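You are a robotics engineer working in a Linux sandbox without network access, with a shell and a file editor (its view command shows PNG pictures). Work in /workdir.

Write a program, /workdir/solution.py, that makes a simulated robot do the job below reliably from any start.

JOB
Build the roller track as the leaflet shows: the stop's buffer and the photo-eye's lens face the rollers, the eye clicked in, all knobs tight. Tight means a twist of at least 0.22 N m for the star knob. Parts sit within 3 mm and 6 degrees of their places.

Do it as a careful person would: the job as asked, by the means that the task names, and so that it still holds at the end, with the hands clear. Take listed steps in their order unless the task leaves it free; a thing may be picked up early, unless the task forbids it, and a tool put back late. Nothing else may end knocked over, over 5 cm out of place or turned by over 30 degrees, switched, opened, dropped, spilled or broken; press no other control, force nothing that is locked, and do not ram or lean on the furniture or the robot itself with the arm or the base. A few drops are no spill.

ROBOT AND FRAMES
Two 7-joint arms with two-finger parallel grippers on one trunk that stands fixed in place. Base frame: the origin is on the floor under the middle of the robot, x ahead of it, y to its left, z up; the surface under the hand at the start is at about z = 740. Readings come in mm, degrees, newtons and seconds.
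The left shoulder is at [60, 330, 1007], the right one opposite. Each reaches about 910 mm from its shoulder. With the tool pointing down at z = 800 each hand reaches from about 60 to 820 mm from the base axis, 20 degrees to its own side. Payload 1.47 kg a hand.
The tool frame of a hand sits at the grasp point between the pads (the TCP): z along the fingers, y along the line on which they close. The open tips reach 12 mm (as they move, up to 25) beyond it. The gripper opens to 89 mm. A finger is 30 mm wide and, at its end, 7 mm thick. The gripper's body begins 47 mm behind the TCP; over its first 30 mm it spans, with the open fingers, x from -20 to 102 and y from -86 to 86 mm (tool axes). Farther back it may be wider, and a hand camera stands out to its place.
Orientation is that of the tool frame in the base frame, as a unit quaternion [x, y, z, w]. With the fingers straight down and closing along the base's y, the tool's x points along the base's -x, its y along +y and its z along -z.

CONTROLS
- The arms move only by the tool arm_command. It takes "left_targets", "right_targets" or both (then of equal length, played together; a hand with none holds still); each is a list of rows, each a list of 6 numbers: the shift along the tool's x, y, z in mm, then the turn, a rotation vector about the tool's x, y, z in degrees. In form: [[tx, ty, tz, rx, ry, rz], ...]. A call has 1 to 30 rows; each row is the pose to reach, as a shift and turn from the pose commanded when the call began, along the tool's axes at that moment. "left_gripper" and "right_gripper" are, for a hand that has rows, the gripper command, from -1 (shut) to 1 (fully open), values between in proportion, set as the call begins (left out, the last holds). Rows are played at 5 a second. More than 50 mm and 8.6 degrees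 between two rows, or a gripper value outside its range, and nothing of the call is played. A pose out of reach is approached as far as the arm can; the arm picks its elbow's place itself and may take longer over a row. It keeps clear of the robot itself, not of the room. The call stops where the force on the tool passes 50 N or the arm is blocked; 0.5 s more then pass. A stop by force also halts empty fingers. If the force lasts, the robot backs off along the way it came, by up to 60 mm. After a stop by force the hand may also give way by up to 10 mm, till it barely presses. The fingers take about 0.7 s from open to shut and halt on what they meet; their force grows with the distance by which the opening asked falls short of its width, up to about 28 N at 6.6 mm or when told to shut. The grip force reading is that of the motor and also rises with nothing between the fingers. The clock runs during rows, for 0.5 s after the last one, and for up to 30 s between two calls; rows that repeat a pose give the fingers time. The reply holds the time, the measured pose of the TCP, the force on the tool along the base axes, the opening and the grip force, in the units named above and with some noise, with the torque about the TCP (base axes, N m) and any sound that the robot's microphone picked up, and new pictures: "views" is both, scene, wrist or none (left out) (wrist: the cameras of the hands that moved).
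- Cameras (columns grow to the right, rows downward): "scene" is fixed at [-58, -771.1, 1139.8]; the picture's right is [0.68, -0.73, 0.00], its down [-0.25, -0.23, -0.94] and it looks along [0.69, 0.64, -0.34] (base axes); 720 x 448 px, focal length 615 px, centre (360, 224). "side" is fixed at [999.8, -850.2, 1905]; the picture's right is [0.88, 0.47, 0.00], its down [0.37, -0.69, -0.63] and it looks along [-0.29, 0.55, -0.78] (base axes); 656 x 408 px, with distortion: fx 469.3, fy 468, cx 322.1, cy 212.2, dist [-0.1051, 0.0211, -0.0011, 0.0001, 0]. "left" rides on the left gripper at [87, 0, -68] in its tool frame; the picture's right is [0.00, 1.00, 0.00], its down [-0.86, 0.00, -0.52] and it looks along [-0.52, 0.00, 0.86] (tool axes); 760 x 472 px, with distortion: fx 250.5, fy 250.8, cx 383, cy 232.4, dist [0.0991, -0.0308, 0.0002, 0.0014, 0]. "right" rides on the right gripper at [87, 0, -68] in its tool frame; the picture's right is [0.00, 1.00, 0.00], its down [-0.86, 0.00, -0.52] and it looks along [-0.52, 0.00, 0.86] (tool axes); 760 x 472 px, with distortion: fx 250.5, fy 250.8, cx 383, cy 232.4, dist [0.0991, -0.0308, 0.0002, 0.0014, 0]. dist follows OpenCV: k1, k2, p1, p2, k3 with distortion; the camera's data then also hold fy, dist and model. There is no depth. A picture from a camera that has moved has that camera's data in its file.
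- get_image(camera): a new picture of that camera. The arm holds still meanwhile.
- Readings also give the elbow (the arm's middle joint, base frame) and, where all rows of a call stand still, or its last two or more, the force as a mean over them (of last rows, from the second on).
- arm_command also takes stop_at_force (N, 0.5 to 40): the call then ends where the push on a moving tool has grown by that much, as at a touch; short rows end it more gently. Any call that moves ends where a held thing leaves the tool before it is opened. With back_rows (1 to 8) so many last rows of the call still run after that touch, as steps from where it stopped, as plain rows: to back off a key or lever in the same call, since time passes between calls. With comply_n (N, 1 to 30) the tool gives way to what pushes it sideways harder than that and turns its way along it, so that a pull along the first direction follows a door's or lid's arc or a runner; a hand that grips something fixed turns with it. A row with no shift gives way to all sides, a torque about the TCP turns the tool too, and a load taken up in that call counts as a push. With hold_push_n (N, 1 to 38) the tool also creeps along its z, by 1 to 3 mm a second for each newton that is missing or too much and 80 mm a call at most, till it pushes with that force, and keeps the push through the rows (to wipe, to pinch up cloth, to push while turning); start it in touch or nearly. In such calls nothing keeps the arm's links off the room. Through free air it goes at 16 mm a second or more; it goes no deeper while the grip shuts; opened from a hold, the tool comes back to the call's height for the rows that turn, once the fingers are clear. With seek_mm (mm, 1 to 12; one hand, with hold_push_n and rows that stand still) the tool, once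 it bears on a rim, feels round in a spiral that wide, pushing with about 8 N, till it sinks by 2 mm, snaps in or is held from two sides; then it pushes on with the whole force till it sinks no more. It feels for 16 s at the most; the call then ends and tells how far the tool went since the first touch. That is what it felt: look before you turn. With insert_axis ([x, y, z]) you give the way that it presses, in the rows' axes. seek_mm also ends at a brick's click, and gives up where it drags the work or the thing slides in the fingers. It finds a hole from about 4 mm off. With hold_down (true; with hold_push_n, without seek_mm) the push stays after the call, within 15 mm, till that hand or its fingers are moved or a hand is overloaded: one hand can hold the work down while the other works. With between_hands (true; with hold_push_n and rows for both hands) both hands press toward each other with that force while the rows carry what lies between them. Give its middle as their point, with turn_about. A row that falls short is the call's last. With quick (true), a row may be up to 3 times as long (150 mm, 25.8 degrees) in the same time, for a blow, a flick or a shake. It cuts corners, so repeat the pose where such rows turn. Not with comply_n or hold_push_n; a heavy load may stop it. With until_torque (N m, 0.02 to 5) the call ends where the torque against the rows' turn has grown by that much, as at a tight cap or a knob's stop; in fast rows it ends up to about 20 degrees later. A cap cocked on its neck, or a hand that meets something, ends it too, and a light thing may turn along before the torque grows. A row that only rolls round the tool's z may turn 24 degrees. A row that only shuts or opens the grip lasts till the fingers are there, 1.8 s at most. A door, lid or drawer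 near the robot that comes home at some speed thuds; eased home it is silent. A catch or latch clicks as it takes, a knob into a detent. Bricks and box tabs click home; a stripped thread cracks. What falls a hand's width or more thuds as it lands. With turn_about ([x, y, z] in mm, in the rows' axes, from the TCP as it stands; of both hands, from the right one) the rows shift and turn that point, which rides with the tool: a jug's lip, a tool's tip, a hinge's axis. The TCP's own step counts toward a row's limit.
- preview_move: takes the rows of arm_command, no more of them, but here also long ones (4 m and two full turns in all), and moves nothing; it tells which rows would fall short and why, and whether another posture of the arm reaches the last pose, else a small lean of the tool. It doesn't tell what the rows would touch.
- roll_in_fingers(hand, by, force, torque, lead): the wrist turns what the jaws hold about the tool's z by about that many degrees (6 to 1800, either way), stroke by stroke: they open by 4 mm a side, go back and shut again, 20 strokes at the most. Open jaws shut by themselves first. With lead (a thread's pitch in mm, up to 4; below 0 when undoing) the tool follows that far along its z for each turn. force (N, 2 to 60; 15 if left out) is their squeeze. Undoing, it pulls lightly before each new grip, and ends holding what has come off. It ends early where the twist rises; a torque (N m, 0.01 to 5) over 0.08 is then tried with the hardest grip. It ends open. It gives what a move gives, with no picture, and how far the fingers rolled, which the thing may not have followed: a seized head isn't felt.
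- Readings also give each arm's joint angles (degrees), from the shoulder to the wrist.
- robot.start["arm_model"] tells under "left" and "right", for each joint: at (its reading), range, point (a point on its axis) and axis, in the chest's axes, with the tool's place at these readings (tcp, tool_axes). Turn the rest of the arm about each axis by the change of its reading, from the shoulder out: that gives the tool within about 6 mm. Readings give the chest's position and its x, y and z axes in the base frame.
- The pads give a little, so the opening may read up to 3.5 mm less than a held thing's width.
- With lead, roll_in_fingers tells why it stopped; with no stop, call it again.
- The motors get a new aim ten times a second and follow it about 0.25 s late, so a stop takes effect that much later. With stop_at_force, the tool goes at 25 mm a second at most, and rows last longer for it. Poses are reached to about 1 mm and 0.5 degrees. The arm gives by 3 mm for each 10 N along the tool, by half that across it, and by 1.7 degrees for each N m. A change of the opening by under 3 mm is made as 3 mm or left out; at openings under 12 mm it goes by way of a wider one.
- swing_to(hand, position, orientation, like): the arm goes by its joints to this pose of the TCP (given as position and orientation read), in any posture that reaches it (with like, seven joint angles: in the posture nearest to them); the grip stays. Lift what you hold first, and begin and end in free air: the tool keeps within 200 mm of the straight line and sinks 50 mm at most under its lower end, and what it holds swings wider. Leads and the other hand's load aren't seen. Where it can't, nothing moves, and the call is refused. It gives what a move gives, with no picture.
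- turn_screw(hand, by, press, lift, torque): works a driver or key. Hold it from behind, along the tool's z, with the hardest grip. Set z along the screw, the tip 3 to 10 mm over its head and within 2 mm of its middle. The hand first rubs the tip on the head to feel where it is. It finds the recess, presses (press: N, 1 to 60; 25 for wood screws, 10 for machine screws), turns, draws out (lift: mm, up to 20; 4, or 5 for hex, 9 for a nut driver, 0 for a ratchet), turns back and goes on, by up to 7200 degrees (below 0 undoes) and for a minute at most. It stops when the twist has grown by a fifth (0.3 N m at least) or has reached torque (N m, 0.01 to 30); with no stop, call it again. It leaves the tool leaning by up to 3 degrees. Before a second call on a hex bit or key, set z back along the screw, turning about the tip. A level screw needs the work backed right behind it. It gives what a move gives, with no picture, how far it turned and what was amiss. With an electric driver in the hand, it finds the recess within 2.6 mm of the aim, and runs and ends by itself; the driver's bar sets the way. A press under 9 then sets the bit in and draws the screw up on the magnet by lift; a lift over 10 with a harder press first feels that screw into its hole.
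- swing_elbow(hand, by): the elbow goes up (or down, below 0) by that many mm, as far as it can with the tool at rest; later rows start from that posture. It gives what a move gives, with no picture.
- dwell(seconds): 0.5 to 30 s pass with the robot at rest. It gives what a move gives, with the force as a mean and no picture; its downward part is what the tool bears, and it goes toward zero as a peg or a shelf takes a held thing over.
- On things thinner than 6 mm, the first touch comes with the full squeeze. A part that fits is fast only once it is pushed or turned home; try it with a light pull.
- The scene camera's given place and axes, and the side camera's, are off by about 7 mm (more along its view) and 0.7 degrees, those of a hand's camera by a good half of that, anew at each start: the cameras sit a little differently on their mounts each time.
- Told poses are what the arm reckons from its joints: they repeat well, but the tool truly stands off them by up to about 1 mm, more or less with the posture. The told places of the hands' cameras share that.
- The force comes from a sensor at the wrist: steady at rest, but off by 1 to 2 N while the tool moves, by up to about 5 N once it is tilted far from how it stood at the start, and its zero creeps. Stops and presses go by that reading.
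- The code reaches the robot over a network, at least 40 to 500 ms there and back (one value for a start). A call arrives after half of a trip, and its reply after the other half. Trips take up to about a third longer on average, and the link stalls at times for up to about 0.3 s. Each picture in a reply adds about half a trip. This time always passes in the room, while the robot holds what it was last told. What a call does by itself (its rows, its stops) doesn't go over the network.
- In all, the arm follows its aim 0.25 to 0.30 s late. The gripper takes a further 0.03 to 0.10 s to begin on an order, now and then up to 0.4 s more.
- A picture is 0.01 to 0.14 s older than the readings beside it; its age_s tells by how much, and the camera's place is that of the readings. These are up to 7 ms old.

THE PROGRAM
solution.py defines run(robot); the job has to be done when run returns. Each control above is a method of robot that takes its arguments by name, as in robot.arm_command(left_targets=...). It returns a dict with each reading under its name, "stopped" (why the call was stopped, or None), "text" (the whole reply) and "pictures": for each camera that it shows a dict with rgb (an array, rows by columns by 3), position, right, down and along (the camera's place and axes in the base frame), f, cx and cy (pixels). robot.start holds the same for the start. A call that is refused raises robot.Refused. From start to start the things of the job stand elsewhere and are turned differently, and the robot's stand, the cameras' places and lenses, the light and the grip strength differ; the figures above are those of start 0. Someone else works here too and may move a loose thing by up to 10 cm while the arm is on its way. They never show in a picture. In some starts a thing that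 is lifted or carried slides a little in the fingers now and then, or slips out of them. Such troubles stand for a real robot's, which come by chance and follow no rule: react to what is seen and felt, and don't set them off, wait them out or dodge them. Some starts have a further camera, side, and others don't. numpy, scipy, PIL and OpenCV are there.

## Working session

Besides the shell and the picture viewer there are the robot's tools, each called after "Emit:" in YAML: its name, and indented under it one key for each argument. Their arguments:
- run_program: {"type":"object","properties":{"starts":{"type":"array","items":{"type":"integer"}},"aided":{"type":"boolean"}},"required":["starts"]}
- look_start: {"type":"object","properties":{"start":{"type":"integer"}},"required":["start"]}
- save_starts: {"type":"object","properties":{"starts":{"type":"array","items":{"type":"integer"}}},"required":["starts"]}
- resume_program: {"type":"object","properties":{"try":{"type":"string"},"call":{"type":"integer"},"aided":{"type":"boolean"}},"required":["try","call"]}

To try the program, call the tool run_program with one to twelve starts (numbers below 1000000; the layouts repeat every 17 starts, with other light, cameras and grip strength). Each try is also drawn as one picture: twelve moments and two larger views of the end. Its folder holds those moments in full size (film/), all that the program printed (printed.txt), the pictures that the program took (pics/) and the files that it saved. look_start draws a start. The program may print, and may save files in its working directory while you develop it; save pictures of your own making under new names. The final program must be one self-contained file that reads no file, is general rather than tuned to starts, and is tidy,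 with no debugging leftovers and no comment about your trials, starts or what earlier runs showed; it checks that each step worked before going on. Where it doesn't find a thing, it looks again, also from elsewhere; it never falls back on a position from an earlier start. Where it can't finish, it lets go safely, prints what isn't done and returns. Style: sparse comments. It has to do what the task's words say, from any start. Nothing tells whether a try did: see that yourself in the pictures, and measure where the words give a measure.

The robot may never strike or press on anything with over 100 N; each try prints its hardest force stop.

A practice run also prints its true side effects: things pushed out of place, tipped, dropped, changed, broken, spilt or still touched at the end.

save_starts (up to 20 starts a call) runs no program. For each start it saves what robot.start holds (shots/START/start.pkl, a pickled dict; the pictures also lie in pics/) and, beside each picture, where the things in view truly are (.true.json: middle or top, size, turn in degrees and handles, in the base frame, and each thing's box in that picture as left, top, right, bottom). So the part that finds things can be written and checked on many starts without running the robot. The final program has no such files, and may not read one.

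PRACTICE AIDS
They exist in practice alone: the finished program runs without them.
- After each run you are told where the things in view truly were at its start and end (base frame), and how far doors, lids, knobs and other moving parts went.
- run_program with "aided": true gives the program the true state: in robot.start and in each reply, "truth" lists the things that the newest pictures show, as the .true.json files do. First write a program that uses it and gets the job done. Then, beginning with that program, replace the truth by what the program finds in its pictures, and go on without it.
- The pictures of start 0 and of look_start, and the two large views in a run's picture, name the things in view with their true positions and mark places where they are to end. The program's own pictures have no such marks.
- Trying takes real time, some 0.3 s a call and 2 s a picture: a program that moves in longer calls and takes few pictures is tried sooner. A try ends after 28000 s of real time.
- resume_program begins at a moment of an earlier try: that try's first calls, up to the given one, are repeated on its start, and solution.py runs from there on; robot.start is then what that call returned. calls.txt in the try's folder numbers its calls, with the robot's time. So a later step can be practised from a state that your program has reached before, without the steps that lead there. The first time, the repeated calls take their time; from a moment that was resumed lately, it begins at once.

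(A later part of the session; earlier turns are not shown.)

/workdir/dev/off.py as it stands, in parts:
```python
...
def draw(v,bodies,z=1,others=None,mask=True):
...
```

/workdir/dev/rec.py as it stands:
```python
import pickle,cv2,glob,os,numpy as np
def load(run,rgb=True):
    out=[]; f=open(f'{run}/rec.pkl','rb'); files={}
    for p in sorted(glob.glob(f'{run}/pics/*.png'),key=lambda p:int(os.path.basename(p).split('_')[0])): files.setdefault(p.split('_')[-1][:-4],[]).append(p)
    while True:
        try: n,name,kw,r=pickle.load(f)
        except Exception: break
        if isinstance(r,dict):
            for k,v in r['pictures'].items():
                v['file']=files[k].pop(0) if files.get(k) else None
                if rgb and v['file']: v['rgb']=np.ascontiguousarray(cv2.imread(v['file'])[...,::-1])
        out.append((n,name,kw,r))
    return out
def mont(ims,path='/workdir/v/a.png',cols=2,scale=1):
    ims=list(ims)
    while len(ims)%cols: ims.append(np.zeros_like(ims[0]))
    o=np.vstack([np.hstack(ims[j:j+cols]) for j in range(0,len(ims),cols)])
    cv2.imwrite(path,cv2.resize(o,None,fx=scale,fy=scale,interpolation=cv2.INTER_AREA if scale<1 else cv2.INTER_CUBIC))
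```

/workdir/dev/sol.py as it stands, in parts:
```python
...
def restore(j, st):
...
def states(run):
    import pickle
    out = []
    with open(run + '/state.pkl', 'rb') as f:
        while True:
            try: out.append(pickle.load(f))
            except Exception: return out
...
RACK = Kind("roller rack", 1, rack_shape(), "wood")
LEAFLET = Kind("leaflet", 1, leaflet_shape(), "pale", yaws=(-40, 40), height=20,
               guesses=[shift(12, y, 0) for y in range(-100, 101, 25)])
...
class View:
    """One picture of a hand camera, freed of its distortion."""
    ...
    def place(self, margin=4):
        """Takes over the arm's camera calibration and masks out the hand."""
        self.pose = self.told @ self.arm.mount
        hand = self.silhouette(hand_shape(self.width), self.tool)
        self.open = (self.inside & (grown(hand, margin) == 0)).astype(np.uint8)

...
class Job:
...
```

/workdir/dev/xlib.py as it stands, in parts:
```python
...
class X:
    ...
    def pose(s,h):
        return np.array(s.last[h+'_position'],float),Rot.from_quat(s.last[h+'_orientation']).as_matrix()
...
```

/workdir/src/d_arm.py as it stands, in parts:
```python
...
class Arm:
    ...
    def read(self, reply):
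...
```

Emit:
run_program:
  starts: [88,78,81,82,83,84,73,75]

```text
start 88: the program ran to its end; ended at 335 s after 141 calls; force stops 0; side effects: none; picture: runs/012_start88/film.png
truly, at the start (base frame, mm): track frame middle [694.0, 10.0, 802.0], turned -91.0 degrees; steel roller middle [625.0, 325.0, 770.0], turned 0.0 degrees; rubber roller middle [814.0, 358.0, 759.0], turned 172.0 degrees; steel roller middle [505.0, 325.0, 770.0], turned 0.0 degrees; steel roller middle [685.0, 325.0, 770.0], turned 0.0 degrees; steel roller middle [565.0, 325.0, 770.0], turned 0.0 degrees; end stop middle [536.0, 77.0, 773.0], turned 0.0 degrees; guide rail middle [624.0, -239.0, 749.0], turned 1.0 degrees; spacer middle [518.0, -73.0, 756.0], turned 108.0 degrees; spacer middle [817.0, -229.0, 756.0], turned 24.0 degrees; guide rail middle [696.0, -316.0, 749.0], turned 2.0 degrees; spacer middle [634.0, -477.0, 756.0], turned -115.0 degrees; spacer middle [519.0, -461.0, 756.0], turned 41.0 degrees; photo-eye middle [501.0, -339.0, 750.0], turned 66.0 degrees; star knob middle [440.0, -119.0, 755.0], turned 43.0 degrees; star knob middle [811.0, -425.0, 755.0], turned -21.0 degrees
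truly, at the end (base frame, mm): track frame middle [694.0, 10.0, 802.0], turned -91.0 degrees; steel roller middle [672.0, 31.0, 793.0], turned 89.0 degrees; rubber roller middle [672.0, 90.0, 793.0], turned 89.0 degrees; steel roller middle [669.0, -89.0, 793.0], turned 89.0 degrees; steel roller middle [670.0, -29.0, 793.0], turned 89.0 degrees; steel roller middle [674.0, 150.0, 793.0], turned 89.0 degrees; end stop middle [539.0, 79.0, 773.0], turned 0.0 degrees; guide rail middle [624.0, -239.0, 749.0], turned 1.0 degrees; spacer middle [518.0, -73.0, 756.0], turned 108.0 degrees; spacer middle [817.0, -229.0, 756.0], turned 24.0 degrees; guide rail middle [696.0, -316.0, 749.0], turned 2.0 degrees; spacer middle [634.0, -477.0, 756.0], turned -115.0 degrees; spacer middle [519.0, -461.0, 756.0], turned 41.0 degrees; photo-eye middle [501.0, -339.0, 750.0], turned 66.0 degrees; star knob middle [440.0, -119.0, 755.0], turned 43.0 degrees; star knob middle [811.0, -425.0, 755.0], turned -21.0 degrees
5 the fingers met something
5 the fingers met something
5 the fingers met something
5 the fingers met something
5 the fingers met something
5 the end stop cannot be gripped
5 the end stop cannot be gripped
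Stopped, as the end stop cannot be gripped. Not done: end stop, photo-eye, spacer, spacer, spacer, spacer, guide rail, guide rail, star knob, star knob, star knob, star knob

start 78: the program ran to its end; ended at 878 s after 399 calls; force stops 0; side effects: none; picture: runs/012_start78/film.png
truly, at the start (base frame, mm): track frame middle [547.0, -73.0, 802.0], turned -95.0 degrees; steel roller middle [417.0, 227.0, 759.0], turned -3.0 degrees; rubber roller middle [727.0, 280.0, 770.0], turned -8.0 degrees; steel roller middle [489.0, 314.0, 770.0], turned -8.0 degrees; steel roller middle [667.0, 288.0, 770.0], turned -8.0 degrees; steel roller middle [548.0, 306.0, 770.0], turned -8.0 degrees; end stop middle [379.0, -50.0, 773.0], turned 0.0 degrees; guide rail middle [499.0, -284.0, 749.0], turned 1.0 degrees; spacer middle [339.0, -129.0, 756.0], turned 111.0 degrees; spacer middle [472.0, -571.0, 756.0], turned 128.0 degrees; guide rail middle [513.0, -346.0, 749.0], turned 3.0 degrees; spacer middle [775.0, -387.0, 756.0], turned 91.0 degrees; spacer middle [401.0, -590.0, 756.0], turned -135.0 degrees; photo-eye middle [492.0, -465.0, 750.0], turned -66.0 degrees; star knob middle [628.0, -560.0, 755.0], turned -110.0 degrees; star knob middle [605.0, -450.0, 755.0], turned 108.0 degrees
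truly, at the end (base frame, mm): track frame middle [547.0, -73.0, 802.0], turned -95.0 degrees; steel roller middle [536.0, 68.0, 793.0], turned -95.0 degrees; rubber roller middle [530.0, 9.0, 793.0], turned -95.0 degrees; steel roller middle [520.0, -111.0, 793.0], turned -95.0 degrees; steel roller middle [515.0, -171.0, 793.0], turned -95.0 degrees; steel roller middle [524.0, -51.0, 793.0], turned -95.0 degrees; end stop middle [486.0, -218.0, 808.0], turned -95.0 degrees; guide rail middle [370.0, 210.0, 749.0], turned 90.0 degrees; spacer middle [339.0, -129.0, 756.0], turned 111.0 degrees; spacer middle [472.0, -571.0, 756.0], turned 128.0 degrees; guide rail middle [513.0, -346.0, 749.0], turned 3.0 degrees; spacer middle [775.0, -387.0, 756.0], turned 91.0 degrees; spacer middle [401.0, -590.0, 756.0], turned -135.0 degrees; photo-eye middle [492.0, -465.0, 750.0], turned -66.0 degrees; star knob middle [628.0, -560.0, 755.0], turned -110.0 degrees; star knob middle [605.0, -450.0, 755.0], turned 108.0 degrees
2 the steel roller slipped out
5 the end stop slipped out
5 the end stop slipped out
5 the end stop slipped out
5 no end stop was found
5 no end stop was found
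5 no end stop was found
5 no end stop was found
Stopped, as no end stop was found. Not done: end stop, photo-eye, spacer, spacer, spacer, spacer, guide rail, guide rail, star knob, star knob, star knob, star knob

start 81: the program ran to its end; ended at 1180 s after 546 calls; force stops 7, the hardest at 66 N; side effects: track frame is still touched; picture: runs/012_start81/film.png
truly, at the start (base frame, mm): track frame middle [640.0, 131.0, 802.0], turned -91.0 degrees; steel roller middle [561.0, 455.0, 770.0], turned -4.0 degrees; rubber roller middle [761.0, 381.0, 762.0], turned 76.0 degrees; steel roller middle [441.0, 463.0, 770.0], turned -4.0 degrees; steel roller middle [621.0, 451.0, 770.0], turned -4.0 degrees; steel roller middle [809.0, 488.0, 759.0], turned 150.0 degrees; end stop middle [427.0, 142.0, 773.0], turned 3.0 degrees; guide rail middle [631.0, -86.0, 749.0], turned 3.0 degrees; spacer middle [678.0, -249.0, 756.0], turned -76.0 degrees; spacer middle [608.0, -385.0, 756.0], turned -96.0 degrees; guide rail middle [570.0, -174.0, 749.0], turned -15.0 degrees; spacer middle [405.0, -228.0, 756.0], turned 124.0 degrees; spacer middle [780.0, -190.0, 756.0], turned -61.0 degrees; photo-eye middle [686.0, -440.0, 750.0], turned 46.0 degrees; star knob middle [430.0, -49.0, 755.0], turned 74.0 degrees; star knob middle [735.0, -261.0, 755.0], turned 166.0 degrees
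truly, at the end (base frame, mm): track frame middle [361.0, -196.0, 796.0], turned -137.0 degrees; steel roller middle [361.0, -165.0, 786.0], turned -137.0 degrees; rubber roller middle [405.0, -125.0, 797.0], turned 43.0 degrees; steel roller middle [275.0, -245.0, 766.0], turned -137.0 degrees; steel roller middle [447.0, -84.0, 807.0], turned -137.0 degrees; steel roller middle [318.0, -205.0, 776.0], turned 76.0 degrees; end stop middle [238.0, -279.0, 763.0], turned -137.0 degrees; guide rail middle [291.0, -99.0, 821.0], turned 43.0 degrees; spacer middle [361.0, -39.0, 812.0], turned -133.0 degrees; spacer middle [232.0, -160.0, 781.0], turned -170.0 degrees; guide rail middle [410.0, -231.0, 849.0], turned -137.0 degrees; spacer middle [481.0, -171.0, 840.0], turned 135.0 degrees; spacer middle [350.0, -292.0, 809.0], turned -65.0 degrees; photo-eye middle [343.0, -353.0, 802.0], turned -137.0 degrees; star knob middle [469.0, -171.0, 888.0], turned 29.0 degrees; star knob middle [735.0, -261.0, 755.0], turned 166.0 degrees
1 the steel roller was not where it had been
13 the star knob does not get tight
13 the hand did not get there
13 the hand was stopped on its way
13 the hand was stopped on its way
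13 the hand was stopped on its way
13 the hand was stopped on its way
13 the hand was stopped on its way
Stopped, as the hand was stopped on its way. Not done: star knob, star knob, star knob, star knob

start 82: the program ran to its end; ended at 944 s after 513 calls; force stops 0; side effects: none; picture: runs/012_start82/film.png
truly, at the start (base frame, mm): track frame middle [664.0, 112.0, 802.0], turned -85.0 degrees; steel roller middle [650.0, 471.0, 770.0], turned 22.0 degrees; rubber roller middle [761.0, 516.0, 770.0], turned 22.0 degrees; steel roller middle [538.0, 425.0, 770.0], turned 22.0 degrees; steel roller middle [705.0, 493.0, 770.0], turned 22.0 degrees; steel roller middle [594.0, 448.0, 770.0], turned 22.0 degrees; end stop middle [469.0, 96.0, 773.0], turned 2.0 degrees; guide rail middle [689.0, -123.0, 749.0], turned 5.0 degrees; spacer middle [473.0, -77.0, 756.0], turned 69.0 degrees; spacer middle [469.0, -380.0, 756.0], turned -30.0 degrees; guide rail middle [660.0, -198.0, 749.0], turned -2.0 degrees; spacer middle [607.0, -245.0, 756.0], turned -174.0 degrees; spacer middle [899.0, -346.0, 756.0], turned 18.0 degrees; photo-eye middle [905.0, -188.0, 750.0], turned 147.0 degrees; star knob middle [457.0, -239.0, 755.0], turned -172.0 degrees; star knob middle [602.0, -378.0, 755.0], turned -15.0 degrees
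truly, at the end (base frame, mm): track frame middle [510.0, -103.0, 802.0], turned -99.0 degrees; steel roller middle [490.0, -80.0, 793.0], turned 81.0 degrees; rubber roller middle [497.0, -21.0, 793.0], turned 81.0 degrees; steel roller middle [473.0, -198.0, 793.0], turned 81.0 degrees; steel roller middle [506.0, 39.0, 793.0], turned 81.0 degrees; steel roller middle [482.0, -139.0, 793.0], turned 81.0 degrees; end stop middle [465.0, -247.0, 799.0], turned -99.0 degrees; guide rail middle [578.0, -93.0, 843.0], turned -99.0 degrees; spacer middle [592.0, -3.0, 818.0], turned 135.0 degrees; spacer middle [388.0, -155.0, 818.0], turned -26.0 degrees; guide rail middle [400.0, -65.0, 843.0], turned 82.0 degrees; spacer middle [415.0, 23.0, 818.0], turned 160.0 degrees; spacer middle [566.0, -181.0, 818.0], turned 5.0 degrees; photo-eye middle [595.0, -235.0, 813.0], turned -99.0 degrees; star knob middle [592.0, -4.0, 867.0], turned -169.0 degrees; star knob middle [602.0, -378.0, 755.0], turned -15.0 degrees
13 the star knob does not get tight
13 the hand did not get there
13 the hand was stopped on its way
13 the star knob slipped out
13 the star knob was not where it had been
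py", line 1378, in line_up
    tool = self.track_frame(view) @ seat @ inv(arm.held)
           ~~~~~~~~~~~~~~~~^^^^^^
  File "solution.py", line 1251, in track_frame
    self.find_frame_again()
    ~~~~~~~~~~~~~~~~~~~~~^^
  File "solution.py", line 1238, in find_frame_again
    score, pose = fit(self.frame, views, self.bodies, resting_slack(), reaches), self.frame.pose
                  ~~~^^^^^^^^^^^^^^^^^^^^^^^^^^^^^^^^^^^^^^^^^^^^^^^^^^^^^^^^^^
  File "solution.py", line 573, in fit
    points, gradient, offset, weight = map(np.concatenate, zip(*[v.match(body, others, reach) for v in views]))
    ^^^^^^^^^^^^^^^^^^^^^^^^^^^^^^^^
ValueError: not enough values to unpack (expected 4, got 0)

start 83: the program ran to its end; ended at 1032 s after 547 calls; force stops 7, the hardest at 60 N; side effects: track frame on the floor; track roller0 on the floor; track roller1 on the floor; track roller2 on the floor; track roller3 on the floor; track roller4 on the floor; picture: runs/012_start83/film.png
truly, at the start (base frame, mm): track frame middle [615.0, 120.0, 802.0], turned -82.0 degrees; steel roller middle [651.0, 436.0, 770.0], turned 0.0 degrees; rubber roller middle [860.0, 420.0, 762.0], turned -74.0 degrees; steel roller middle [531.0, 435.0, 770.0], turned 0.0 degrees; steel roller middle [711.0, 436.0, 770.0], turned 0.0 degrees; steel roller middle [591.0, 435.0, 770.0], turned 0.0 degrees; end stop middle [412.0, 150.0, 773.0], turned 6.0 degrees; guide rail middle [592.0, -150.0, 749.0], turned -1.0 degrees; spacer middle [772.0, -173.0, 756.0], turned 170.0 degrees; spacer middle [594.0, -92.0, 756.0], turned -97.0 degrees; guide rail middle [564.0, -196.0, 749.0], turned 1.0 degrees; spacer middle [769.0, -281.0, 756.0], turned 115.0 degrees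; spacer middle [514.0, -309.0, 756.0], turned 168.0 degrees; photo-eye middle [738.0, -334.0, 750.0], turned -102.0 degrees; star knob middle [638.0, -413.0, 755.0], turned -116.0 degrees; star knob middle [598.0, -288.0, 755.0], turned 52.0 degrees
truly, at the end (base frame, mm): track frame middle [222.0, -119.0, 140.0], turned -69.0 degrees; steel roller middle [325.0, -38.0, 44.0], turned -49.0 degrees; rubber roller middle [300.0, -10.0, 51.0], turned -131.0 degrees; steel roller middle [264.0, -210.0, 60.0], turned -68.0 degrees; steel roller middle [339.0, 95.0, 19.0], turned 143.0 degrees; steel roller middle [259.0, -144.0, 80.0], turned -48.0 degrees; end stop middle [282.0, -239.0, 67.0], turned -67.0 degrees; guide rail middle [143.0, -130.0, 150.0], turned -69.0 degrees; spacer middle [128.0, -51.0, 200.0], turned -8.0 degrees; spacer middle [316.0, -126.0, 44.0], turned 16.0 degrees; guide rail middle [262.0, -46.0, 44.0], turned 115.0 degrees; spacer middle [189.0, -211.0, 140.0], turned 54.0 degrees; spacer middle [241.0, 34.0, 85.0], turned 32.0 degrees; photo-eye middle [181.0, -271.0, 149.0], turned -69.0 degrees; star knob middle [98.0, -50.0, 162.0], turned -75.0 degrees; star knob middle [598.0, -288.0, 755.0], turned 52.0 degrees
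7 the spacer slipped out
12 the guide rail slipped out
13 the star knob does not get tight
13 the hand did not get there
13 the hand was stopped on its way
13 the hand was stopped on its way
13 the hand was stopped on its way
13 the hand was stopped on its way
13 the hand was stopped on its way
Stopped, as the hand was stopped on its way. Not done: star knob, star knob, star knob, star knob

start 84: the program ran to its end; ended at 987 s after 526 calls; force stops 5, the hardest at 54 N; side effects: none; picture: runs/012_start84/film.png
truly, at the start (base frame, mm): track frame middle [517.0, 21.0, 802.0], turned -92.0 degrees; steel roller middle [667.0, 369.0, 759.0], turned 8.0 degrees; rubber roller middle [570.0, 350.0, 770.0], turned -6.0 degrees; steel roller middle [285.0, 433.0, 759.0], turned -4.0 degrees; steel roller middle [510.0, 355.0, 770.0], turned -6.0 degrees; steel roller middle [390.0, 367.0, 770.0], turned -6.0 degrees; end stop middle [327.0, 81.0, 773.0], turned -170.0 degrees; guide rail middle [470.0, -227.0, 749.0], turned 10.0 degrees; spacer middle [342.0, -94.0, 756.0], turned 59.0 degrees; spacer middle [395.0, -355.0, 756.0], turned -169.0 degrees; guide rail middle [719.0, -345.0, 749.0], turned 177.0 degrees; spacer middle [333.0, -335.0, 756.0], turned -65.0 degrees; spacer middle [354.0, -453.0, 756.0], turned 72.0 degrees; photo-eye middle [689.0, -470.0, 750.0], turned 143.0 degrees; star knob middle [573.0, -551.0, 755.0], turned 73.0 degrees; star knob middle [431.0, -467.0, 755.0], turned 32.0 degrees
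truly, at the end (base frame, mm): track frame middle [423.0, -319.0, 802.0], turned -159.0 degrees; steel roller middle [377.0, -311.0, 793.0], turned 21.0 degrees; rubber roller middle [489.0, -269.0, 793.0], turned 21.0 degrees; steel roller middle [434.0, -290.0, 793.0], turned -159.0 degrees; steel roller middle [545.0, -246.0, 793.0], turned -159.0 degrees; steel roller middle [321.0, -332.0, 793.0], turned -159.0 degrees; end stop middle [276.0, -350.0, 799.0], turned -159.0 degrees; guide rail middle [402.0, -206.0, 843.0], turned 21.0 degrees; spacer middle [550.0, -342.0, 818.0], turned 49.0 degrees; spacer middle [486.0, -174.0, 818.0], turned -178.0 degrees; guide rail middle [465.0, -374.0, 843.0], turned -160.0 degrees; spacer middle [317.0, -238.0, 818.0], turned -81.0 degrees; spacer middle [381.0, -406.0, 818.0], turned 3.0 degrees; photo-eye middle [350.0, -458.0, 813.0], turned -159.0 degrees; star knob middle [549.0, -342.0, 867.0], turned 20.0 degrees; star knob middle [431.0, -467.0, 755.0], turned 32.0 degrees
1 the steel roller was not where it had been
13 the star knob does not get tight
13 the hand did not get there
13 the hand was stopped on its way
13 the hand was stopped on its way
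13 the hand was stopped on its way
13 the hand was stopped on its way
13 the hand was stopped on its way
Stopped, as the hand was stopped on its way. Not done: star knob, star knob, star knob, star knob

start 73: the program ran to its end; ended at 603 s after 257 calls; force stops 0; side effects: none; picture: runs/012_start73/film.png
truly, at the start (base frame, mm): track frame middle [592.0, 84.0, 802.0], turned -92.0 degrees; steel roller middle [644.0, 388.0, 770.0], turned 6.0 degrees; rubber roller middle [763.0, 400.0, 770.0], turned 6.0 degrees; steel roller middle [524.0, 376.0, 770.0], turned 6.0 degrees; steel roller middle [703.0, 394.0, 770.0], turned 6.0 degrees; steel roller middle [584.0, 382.0, 770.0], turned 6.0 degrees; end stop middle [413.0, 47.0, 773.0], turned 5.0 degrees; guide rail middle [533.0, -202.0, 749.0], turned 177.0 degrees; spacer middle [449.0, -256.0, 756.0], turned -109.0 degrees; spacer middle [719.0, -201.0, 756.0], turned -116.0 degrees; guide rail middle [615.0, -264.0, 749.0], turned 0.0 degrees; spacer middle [463.0, -407.0, 756.0], turned 140.0 degrees; spacer middle [699.0, -127.0, 756.0], turned 97.0 degrees; photo-eye middle [751.0, -388.0, 750.0], turned -74.0 degrees; star knob middle [531.0, -318.0, 755.0], turned -153.0 degrees; star knob middle [500.0, -144.0, 755.0], turned 15.0 degrees
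truly, at the end (base frame, mm): track frame middle [592.0, 84.0, 802.0], turned -92.0 degrees; steel roller middle [570.0, 105.0, 793.0], turned -92.0 degrees; rubber roller middle [571.0, 165.0, 793.0], turned -92.0 degrees; steel roller middle [565.0, -14.0, 793.0], turned -92.0 degrees; steel roller middle [574.0, 225.0, 793.0], turned -92.0 degrees; steel roller middle [567.0, 45.0, 793.0], turned -92.0 degrees; end stop middle [563.0, -64.0, 799.0], turned -92.0 degrees; guide rail middle [534.0, -175.0, 753.0], turned -180.0 degrees; spacer middle [477.0, 19.0, 818.0], turned -157.0 degrees; spacer middle [663.0, 192.0, 818.0], turned -74.0 degrees; guide rail middle [659.0, 102.0, 843.0], turned 88.0 degrees; spacer middle [483.0, 199.0, 818.0], turned 153.0 degrees; spacer middle [656.0, 12.0, 818.0], turned 109.0 degrees; photo-eye middle [692.0, -38.0, 813.0], turned -92.0 degrees; star knob middle [531.0, -318.0, 755.0], turned -153.0 degrees; star knob middle [500.0, -119.0, 755.0], turned 21.0 degrees
11 the guide rail slipped out
12 the guide rail cannot be gripped
12 the guide rail cannot be gripped
12 the guide rail cannot be gripped
12 the guide rail cannot be gripped
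12 the guide rail cannot be gripped
12 the guide rail cannot be gripped
12 the guide rail cannot be gripped
Stopped, as the guide rail cannot be gripped. Not done: guide rail, star knob, star knob, star knob, star knob

start 75: the program ran to its end; ended at 511 s after 216 calls; force stops 0; side effects: none; picture: runs/012_start75/film.png
truly, at the start (base frame, mm): track frame middle [625.0, -22.0, 802.0], turned -88.0 degrees; steel roller middle [562.0, 337.0, 770.0], turned 5.0 degrees; rubber roller middle [681.0, 346.0, 770.0], turned 5.0 degrees; steel roller middle [442.0, 327.0, 770.0], turned 5.0 degrees; steel roller middle [772.0, 344.0, 759.0], turned -5.0 degrees; steel roller middle [502.0, 332.0, 770.0], turned 5.0 degrees; end stop middle [434.0, 74.0, 773.0], turned 10.0 degrees; guide rail middle [557.0, -257.0, 749.0], turned 0.0 degrees; spacer middle [408.0, -397.0, 756.0], turned -73.0 degrees; spacer middle [558.0, -397.0, 756.0], turned 45.0 degrees; guide rail middle [570.0, -299.0, 749.0], turned 0.0 degrees; spacer middle [590.0, -558.0, 756.0], turned -54.0 degrees; spacer middle [759.0, -295.0, 756.0], turned -127.0 degrees; photo-eye middle [835.0, -204.0, 750.0], turned -68.0 degrees; star knob middle [466.0, -390.0, 755.0], turned 115.0 degrees; star knob middle [458.0, -461.0, 755.0], turned -143.0 degrees
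truly, at the end (base frame, mm): track frame middle [625.0, -22.0, 802.0], turned -88.0 degrees; steel roller middle [604.0, -62.0, 793.0], turned 92.0 degrees; rubber roller middle [598.0, 57.0, 793.0], turned 92.0 degrees; steel roller middle [605.0, -123.0, 793.0], turned 92.0 degrees; steel roller middle [598.0, 117.0, 793.0], turned -88.0 degrees; steel roller middle [601.0, -3.0, 793.0], turned 92.0 degrees; end stop middle [607.0, -171.0, 799.0], turned -88.0 degrees; guide rail middle [557.0, -257.0, 749.0], turned 0.0 degrees; spacer middle [694.0, -89.0, 818.0], turned -11.0 degrees; spacer middle [514.0, -95.0, 818.0], turned 107.0 degrees; guide rail middle [570.0, -299.0, 749.0], turned 0.0 degrees; spacer middle [509.0, 85.0, 818.0], turned -22.0 degrees; spacer middle [688.0, 91.0, 818.0], turned -126.0 degrees; photo-eye middle [733.0, -136.0, 813.0], turned -88.0 degrees; star knob middle [466.0, -390.0, 755.0], turned 115.0 degrees; star knob middle [458.0, -461.0, 755.0], turned -143.0 degrees
11 the guide rail cannot be gripped
11 the guide rail cannot be gripped
11 the guide rail cannot be gripped
11 the guide rail cannot be gripped
11 the guide rail cannot be gripped
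11 the guide rail cannot be gripped
11 the guide rail cannot be gripped
Stopped, as the guide rail cannot be gripped. Not done: guide rail, guide rail, star knob, star knob, star knob, star knob
```

```bash
cd /workdir; tail -qn1 runs/012*/log.txt; grep -v '   ? \|have\|route\|  stop ' runs/012_start84/log.txt | grep -A75 'move star' | cut -c1-150 | head -84
```

```text
[257 603] end cpu 52.81 rss 275
[216 511] end cpu 48.74 rss 274
[399 878] end cpu 179.79 rss 274
[546 1180] end cpu 52.78 rss 274
[513 944] end cpu 51.38 rss 275
[547 1032] end cpu 51.34 rss 274
[526 987] end cpu 56.94 rss 324
[141 335] end cpu 43.53 rss 274
[265 585] move star knob [-110.    90.   119.2] right cost 7.00 from [ 572.8  -549.08  753.73] to [587.76 128.43 859.2 ] lean 8.00
[265 585]   elbow right [ 17.  13.  32. 114.  -8.  56. -34.]
[268 592]   seen star knob 0.75 [ 0.74 -0.57  0.  ] [ 0.  0. -0.]
[271 597]   gripped 37.50 [0.97 0.24 0.03] [-0.18  0.14  0.92]
[274 605]   load scores 0.71 0.61 [-1.01 -0.03  3.52] [  0.03 -11.     0.  ]
[274 605]   load 0.71 [-0.36  0.2  -0.29] [-0.   -0.41 -0.  ]
[274 605]   frame 0.85 [ 0.11 -0.94  0.01] [-0.   0.   0.1]
[275 606]   above [-0.01  0.19 11.75] [ 0.23  0.13 -0.06]
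[276 609]   lowered (0, 0) left 0.35 of 5.80 [0.58 0.61 0.35] [0.3 0.1 1.3] [-0.06  0.   -0.02]
[279 612]   frame 0.83 [0.51 0.   0.04] [-0.   -0.    0.03]
[279 612]   verify star knob 0.79 [1.17 0.29 1.05] [ 0.11 -0.03  0.  ]
[279 612]   strokes right [ 0. -0.  0.] -354 292
[281 619]   frame 0.78 [0.06 0.72 0.02] [ 0. -0.  0.]
[281 619]   verify star knob 0.83 [-0.2  -0.15  0.63] [0.55 0.01 0.  ]
[285 627]   turned 292.13 118.19 37.50 [-0.4  0.2  1.2] [ 0.04 -0.02 -0.02] False
[290 637]   turned 292.18 117.17 37.20 [0.6 0.5 3.2] [0.   0.04 0.03] False
[295 646]   turned 292.18 116.16 38.10 [0.6 0.6 0.7] [-0.05  0.03  0.01] False
[300 657]   turned 291.80 115.14 37.20 [-0.8  1.2  2.1] [ 0.2  -0.07 -0.01] False
[305 667]   turned 292.04 114.13 37.50 [1.9 4.8 0.5] [ 0.14 -0.11 -0.04] False
[310 679]   turned 292.29 113.11 38.10 [2.7 5.1 0.5] [-0.08  0.05  0.04] False
[316 694]   turned 291.84 112.10 37.20 [0. 2. 1.] [ 0.2  -0.05 -0.04] False
[324 710]   twist -0.41 [0.23 0.08 0.78] [0.04 0.28 0.4 ]
[325 711]   twist -0.27 [0.23 0.08 0.66] [0.12 0.36 0.26]
[326 712]   twist -0.59 [ 0.23 -0.08  0.45] [-0.12 -0.16  0.58]
[327 714]   twist -0.51 [1.24 0.52 0.43] [-0.15 -0.19  0.5 ]
[328 715]   twist -0.51 [0.65 0.06 0.46] [-0.11 -0.11  0.5 ]
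[329 716]   twist -0.35 [0.41 0.3  0.41] [0.17 0.22 0.34]
[330 717]   twist -0.38 [0.53 0.38 0.39] [0.06 0.21 0.37]
[331 719]   twist -0.41 [0.05 0.02 0.1 ] [-0.52 -0.3   0.4 ]
[332 720]   twist -0.32 [ 0.03 -0.29 -1.85] [0.47 0.25 0.31]
[333 722]   twist -0.36 [-0.35 -0.63 -2.36] [0.51 0.21 0.35]
[334 723]   twist -0.56 [-0.15 -0.49 -2.38] [-0.51 -0.12  0.55]
[335 724]   twist -0.80 [-0.29 -0.31 -2.46] [-0.4  -0.16  0.79]
[336 726]   twist -0.48 [-0.5  -0.17 -2.47] [0.59 0.11 0.47]
[337 727]   twist -0.72 [-0.5  -0.44 -2.12] [0.08 0.14 0.71]
[338 728]   twist -0.51 [-0.22 -0.44 -2.58] [0.08 0.15 0.5 ]
[339 729]   twist -0.54 [-0.13 -0.35 -2.6 ] [-0.51  0.03  0.53]
[339 729]   turned 168.85 111.51 37.50 [-0.13 -0.35 -2.6 ] [-0.51  0.03  0.53] False
[347 741]   twist -0.47 [0.21 0.02 0.66] [ 0.29 -0.03  0.47]
[348 742]   twist -0.26 [ 0.11 -0.01  0.69] [-0.21  0.19  0.26]
[349 743]   twist -0.41 [0.08 0.23 0.75] [ 0.54 -0.13  0.41]
[350 744]   twist -0.69 [0.11 0.22 0.74] [ 0.39 -0.17  0.69]
[351 746]   twist -0.83 [0.2  0.34 0.91] [-0.01 -0.08  0.83]
[352 747]   twist -0.71 [0.03 0.46 0.78] [ 0.4  -0.15  0.71]
[353 748]   twist -0.77 [0.35 0.11 0.69] [-0.2  -0.01  0.77]
[354 749]   twist -0.71 [0.63 0.31 0.38] [-0.28  0.02  0.71]
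[355 750]   twist -0.59 [-0.09  0.06  0.43] [0.02 0.1  0.59]
[356 752]   twist -0.74 [0.01 0.05 0.47] [-0.13 -0.04  0.74]
[357 754]   twist -0.30 [-0.22  0.18 -0.27] [ 0.51 -0.2   0.3 ]
[358 755]   twist -0.75 [ 0.15  0.16 -4.18] [-0.03 -0.09  0.75]
[359 756]   twist -0.54 [-0.17  0.75 -5.21] [-0.04 -0.01  0.54]
[360 758]   twist -0.55 [-0.63 -0.42 -5.68] [-0.31  0.12  0.55]
[361 759]   twist -0.41 [-0.44 -0.49 -5.54] [-0.18  0.13  0.41]
[362 760]   twist -0.44 [-1.52 -1.71 -4.85] [ 0.21 -0.13  0.44]
[362 760]   turned 32.61 111.89 37.20 [-1.52 -1.71 -4.85] [ 0.21 -0.13  0.44] False
[370 772]   twist -0.27 [0.   0.   0.76] [0.45 0.04 0.27]
[371 773]   twist -0.41 [0.01 0.15 0.74] [-0.49 -0.03  0.41]
[372 774]   twist -0.65 [0.22 0.28 0.59] [ 0.29 -0.09  0.65]
[373 776]   twist -0.80 [0.08 0.28 0.71] [ 0.04 -0.13  0.8 ]
[374 777]   twist -0.58 [-0.35  0.71  0.96] [-0.59  0.16  0.58]
[375 778]   twist -0.71 [0.09 0.66 0.86] [ 0.45 -0.2   0.71]
[376 780]   twist -0.74 [-0.05  0.74  0.78] [ 0.2  -0.17  0.74]
[377 781]   twist -0.74 [-0.65  0.81  0.9 ] [-0.03 -0.12  0.74]
[378 782]   twist -0.68 [0.08 0.53 0.62] [-0.2  -0.06  0.68]
[379 783]   twist -0.64 [0.06 0.33 0.67] [ 0.28 -0.15  0.64]
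[380 784]   twist -0.43 [0.   0.3  0.72] [-0.46  0.1   0.43]
[381 786]   twist -0.59 [-0.15  0.9   0.59] [-0.11 -0.04  0.59]
[382 787]   twist -0.56 [0.01 0.79 0.41] [ 0.1  -0.07  0.56]
[383 788]   twist -0.33 [0.01 0.24 0.6 ] [0.08 0.08 0.33]
[384 790]   twist -0.37 [-0.18 -0.01  0.43] [ 0.18 -0.13  0.37]
[385 791]   twist -0.38 [0.04 0.33 0.69] [ 0.28 -0.16  0.38]
[385 791]   turned 32.88 111.89 37.20 [0.04 0.33 0.69] [ 0.28 -0.16  0.38] False
[393 801]   twist -0.52 [0.42 0.05 0.47] [ 0.24 -0.01  0.52]
[394 802]   twist -0.39 [-0.14  0.38  0.56] [0.26 0.07 0.39]
[395 803]   twist -0.54 [-1.68  0.27  0.84] [-0.3  -0.05  0.54]
[396 805]   twist -0.68 [-2.56  1.3   1.03] [-0.17 -0.09  0.68]
--
[481 915] move star knob [-110.    90.   119.2] right cost 7.00 from [587.23 127.24 865.75] to [587.26 127.98 859.2 ] lean 8.00
[483 920]   seen star knob 0.81 [0.3  0.67 0.01] [-0.  0.  0.]
[486 926]   gripped 37.50 [ 0.08 -0.33  0.31] [-0.19  0.42  0.57]
[490 931]   load scores 0.78 0.60 [-0.71  0.09  1.58] [-0.01 -3.59 -0.  ]
[490 931]   load 0.78 [-0.16  0.2  -0.15] [0.01 0.51 0.  ]
[490 931]   frame 0.67 [ 0.05 -1.63  0.02] [-0.    0.   -0.08]
[491 932] SETBACK the hand did not get there
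```

```bash
cd /workdir; grep -v '   ? \|have\|route\|  stop .*changed by\|frame 0\|elbow\|above\|load scores' runs/012_start78/log.txt | cut -c1-200 | sed -n '14,95p'
```

```text
[60 153]   verify steel roller 0.68 [ 0.29 -0.22  0.44] [0.17 0.   0.18]
[60 153] move steel roller [-20.    0.   53.3] left cost 8.96 from [548.51 305.92 770.21] to [525.03 -50.84 793.3 ] lean 10.00
[62 158]   seen steel roller 0.69 [0.19 0.09 0.01] [-0.    0.   -0.04]
[65 163]   gripped 37.20 [-0.49 -0.12 -0.48] [ 0.38 -0.24  0.29]
[67 166]   stop left stopped in row 4 (left hand): the held thing left the tool; the commanded pose is now the measured one [548.  305.6 895.4] [-0.1  0.2 -0.1]
[67 166] SETBACK the steel roller slipped out
[74 180] search steel roller [array([548.12, 306.03, 770.65])]
[74 180] move steel roller [-20.    0.   53.3] left cost 8.96 from [548.12 306.03 770.65] to [525.03 -50.84 793.3 ] lean 10.00
[76 185]   seen steel roller 0.69 [ 0.56  0.41 -0.  ] [-0.    0.   -0.02]
[79 191]   gripped 37.20 [ 0.11 -0.05 -0.21] [ 0.36 -0.15  0.18]
[82 198]   load 0.65 [ 0.24  0.23 -2.46] [ 0.    0.17 -0.03]
[84 202]   lowered (0, 0) left 5.34 of 24 [-0.34  0.32  5.34] [ 0.3  0.4 -2.3] [0.06 0.03 0.02]
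[85 204]   pressed left 5.44 [ 0.2  0.7 -2. ]
[88 207]   load 0.64 [ 0.07 -0.01  0.59] [-0.   -0.39  0.01]
[90 211]   lowered (0, 0) left 4.69 of 24 [-0.56 -0.42  4.69] [-0.5  1.  -1.6] [ 0.05 -0.08 -0.08]
[91 213]   pressed left 4.29 [-0.4  0.6 -0.9]
[94 217]   load 0.66 [-0.11  0.    0.42] [-0.   -0.26  0.02]
[96 221]   lowered (0.9, 0) left 4.15 of 24 [-1.27  0.01  4.15] [ 0.2  1.9 -1.9] [ 0.07 -0.02  0.03]
[97 222]   pressed left 4.15 [ 0.8  2.5 -2.1]
[100 226]   load 0.65 [0.02 0.   0.3 ] [-0.   -0.04  0.01]
[102 230]   lowered (-0.9, 0) left 3.84 of 24 [0.48 0.58 3.84] [ 0.  -0.1 -1.6] [ 0.03 -0.03  0.  ]
[103 232]   pressed left 3.74 [ 0.2  0.1 -2.2]
[106 236]   load 0.65 [0.05 0.   0.18] [-0.   -0.11  0.01]
[108 240]   lowered (0, 0.9) left 3.61 of 24 [-0.39  0.07  3.61] [-0.1  0.6 -2.3] [ 0.04 -0.01 -0.03]
[109 242]   pressed left 3.51 [ 0.6 -0.4 -0.4]
[112 246]   load 0.66 [-0.03  0.02  0.1 ] [-0.    0.05  0.02]
[114 250]   lowered (0, -0.9) left 3.30 of 24 [-0.44  0.05  3.3 ] [ 0.2  0.3 -2.3] [ 0.02  0.02 -0.03]
[115 252]   pressed left 2.90 [ 0.   0.9 -0.8]
[118 255]   verify steel roller 0.66 [-0.62 -0.46 -0.09] [-0.08  0.   -0.13]
[118 255] move rubber roller [-80.    0.   53.3] left cost 9.22 from [726.91 280.15 770.14] to [531.03   8.55 793.3 ] lean 8.00
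[121 263]   seen rubber roller 0.86 [-0.21 -0.37  0.01] [-0.01  0.    0.09]
[124 268]   gripped 37.20 [-0.51  0.46  0.13] [ 0.48 -0.19  0.16]
[127 276]   load 0.73 [ 0.21  0.53 -1.39] [-0.06 -1.09  0.43]
[129 280]   lowered (0, 0) left 1.22 of 24 [0.25 0.11 1.22] [ 0.4 -0.4 -2. ] [0.04 0.05 0.01]
[132 283]   verify rubber roller 0.90 [ 0.35 -0.19  0.24] [-0.39 -0.    0.14]
[132 283] move steel roller [-140.     0.    53.3] right cost 11.93 from [417.04 226.57 758.36] to [536.26  68.16 793.3 ] lean 10.00
[136 294]   seen steel roller 0.62 [-0.36  0.44  0.03] [-0.   -0.   -0.09]
[139 299]   gripped 37.20 [-0.61 -0.08 -0.33] [-0.25  0.34  0.2 ]
[142 306]   load 0.89 [-0.47  0.38 -0.92] [0.   0.33 0.21]
[144 311]   lowered (0, 0) left 0.12 of 24 [0.12 0.09 0.12] [-0.4  0.8 -1.9] [-0.08  0.    0.  ]
[147 315]   verify steel roller 0.70 [ 0.44 -0.18 -0.15] [-0.13 -0.    0.16]
[147 315] aside guide rail [np.float64(0.0816356220348763), np.float64(inf)] 14.19 [370. 210. 749.]
[149 319]   seen guide rail 0.88 [-0.28  0.09  0.04] [-0.    0.01 -0.09]
[152 324]   gripped 26.00 [-0.15  0.09 -1.44] [-0.07  0.83  0.33]
[155 332]   load 0.83 [ 0.67  0.1  -2.26] [ 0.01 -0.09 -0.03]
[157 336]   put down [0.3  0.49 4.01] [-0.2  0.6  1.2]
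[159 340] move end stop [152.    0.   25.7] right cost 7.66 from [379.22 -49.63 772.94] to [ 509.29 -222.08  765.7 ] lean 15.00
[161 343]   seen end stop 0.87 [-0.09 -0.14  0.01] [-0.    0.    0.07]
[164 348]   gripped 24.00 [ 0.23 -0.22 -0.03] [-0.43  0.52  0.25]
[166 351]   stop right stopped in row 4 (right hand): the held thing left the tool; the commanded pose is now the measured one [379.1 -53.8 920. ] [ 0.1  0.4 -0.4]
[166 351] SETBACK the end stop slipped out
[174 366] search end stop [array([383.36, -32.09, 773.  ])]
[174 366] move end stop [152.    0.   25.7] right cost 7.95 from [383.36 -32.09 773.  ] to [ 509.29 -222.08  765.7 ] lean 15.00
[177 376]   seen end stop 0.65 [-0.53  4.75  0.  ] [-0.   0.   0.1]
[180 381]   gripped 24.00 [ 0.29 -0.34  0.02] [-0.79  0.32  0.48]
[182 384]   stop right stopped in row 5 (right hand): the held thing left the tool; the commanded pose is now the measured one [382.8 -32.  950.6] [-0.4  0.7  0. ]
[182 384] SETBACK the end stop slipped out
[190 399] search end stop [array([382.01, -19.17, 773.02])]
[190 399] move end stop [152.    0.   25.7] right cost 7.64 from [382.01 -19.17 773.02] to [ 509.29 -222.08  765.7 ] lean 15.00
[193 408]   seen end stop 0.76 [ 0.45 -6.47  0.  ] [-0.    0.   -0.04]
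[196 413]   gripped 24.00 [-0.17  0.16  0.1 ] [-0.37  0.5   0.62]
[199 420]   load 0.58 [2.15 0.44 3.28] [ 0.31 -3.98 -0.05]
[201 422]   load 0.58 [-0.03  0.02  0.08] [ 0.02  0.22 -0.02]
[203 426]   lowered (0, 0) left 18.91 of 36 [ 0.2  -0.41 18.91] [ 0.2  0.4 -0.3] [-0.08  0.05 -0.02]
[204 428]   pressed left 17.81 [0.9 0.3 0.2]
[207 431]   load 0.32 [-0.49 -0.   -0.05] [-0.    0.16  0.01]
[209 436]   lowered (0, 0) left 17.62 of 36 [ 0.01  0.53 17.62] [ 0.7  0.2 -1.1] [-0.1   0.01 -0.01]
[210 437]   pressed left 17.82 [2.6 0.4 1. ]
[213 441]   load 0.32 [ 0.1  -0.01 -0.02] [-0.01 -0.16  0.01]
[215 445]   lowered (0.9, 0) left 18.12 of 36 [ 0.89  0.03 18.12] [ 0.4  0.4 -0.5] [-0.11  0.08 -0.02]
[216 446]   pressed left 17.92 [-0.2  0.2 -1.1]
[217 448]   stop right stopped in row 5 (right hand): the held thing left the tool; the commanded pose is now the measured one [ 500.1 -219.4  877.7] [-0.2  0.5 -0.1]
[219 449] SETBACK the end stop slipped out
[226 461] search end stop []
[234 479] search end stop []
[241 496] search end stop []
[250 519] search end stop []
[259 542] search end stop []
[266 561] search end stop []
[273 576] search end stop []
[282 598] search end stop []
[291 621] search end stop []
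```

View /workdir/runs/012_start78/film.png

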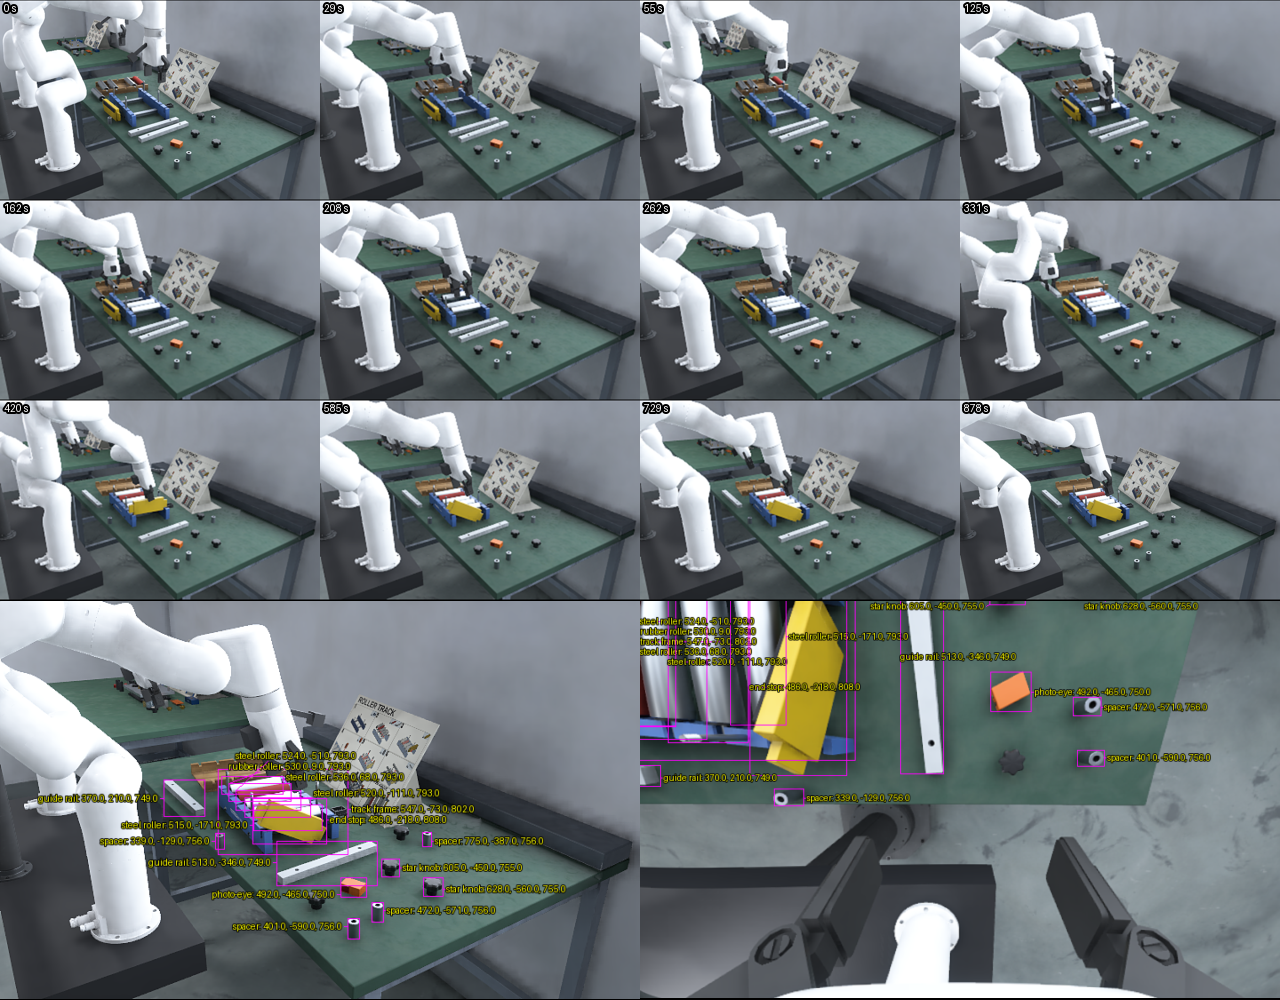

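```bash
cd /workdir; cat > dev/at.py <<'EOF'
"""views with the program's state at given look calls"""
from off import *
def job_at(run, ns):
    run='/workdir/runs/'+run
    R=load(run,rgb=False); S={n:s for n,t,s in states(run) if t=='look'}; out=[]
    class Rb: start=R[0][3]
    for n in ns:
        j=Job(Rb); restore(j,S[n]); r=R[n][3]; cam=list(r['pictures'])[0]; p=r['pictures'][cam]
        p['rgb']=np.ascontiguousarray(cv2.imread(p['file'])[...,::-1])
        a=[a for a in j.arms if a.name==cam][0]; a.read(r); v=View(a,p); v.place()
        if a.load: a.load.pose=a.pose@a.held
        out.append((j,a,v))
    return out
def looks(run): return [n for n,t,s in states('/workdir/runs/'+run) if t=='look']
if __name__=='__main__':
    import sys
    L=looks(sys.argv[1]); ns=[min(L,key=lambda k:abs(k-int(n))) for n in sys.argv[2:]]; print(ns)
    mont([draw(v,[b for b in j.bodies if b.kind not in (LEAFLET,RACK)],1,j.bodies) for j,a,v in job_at(sys.argv[1],ns)])
EOF
cd dev; python3 at.py 012_start78 82 127 199 201 207 226
```

```text
[82, 127, 199, 201, 207, 226]
```

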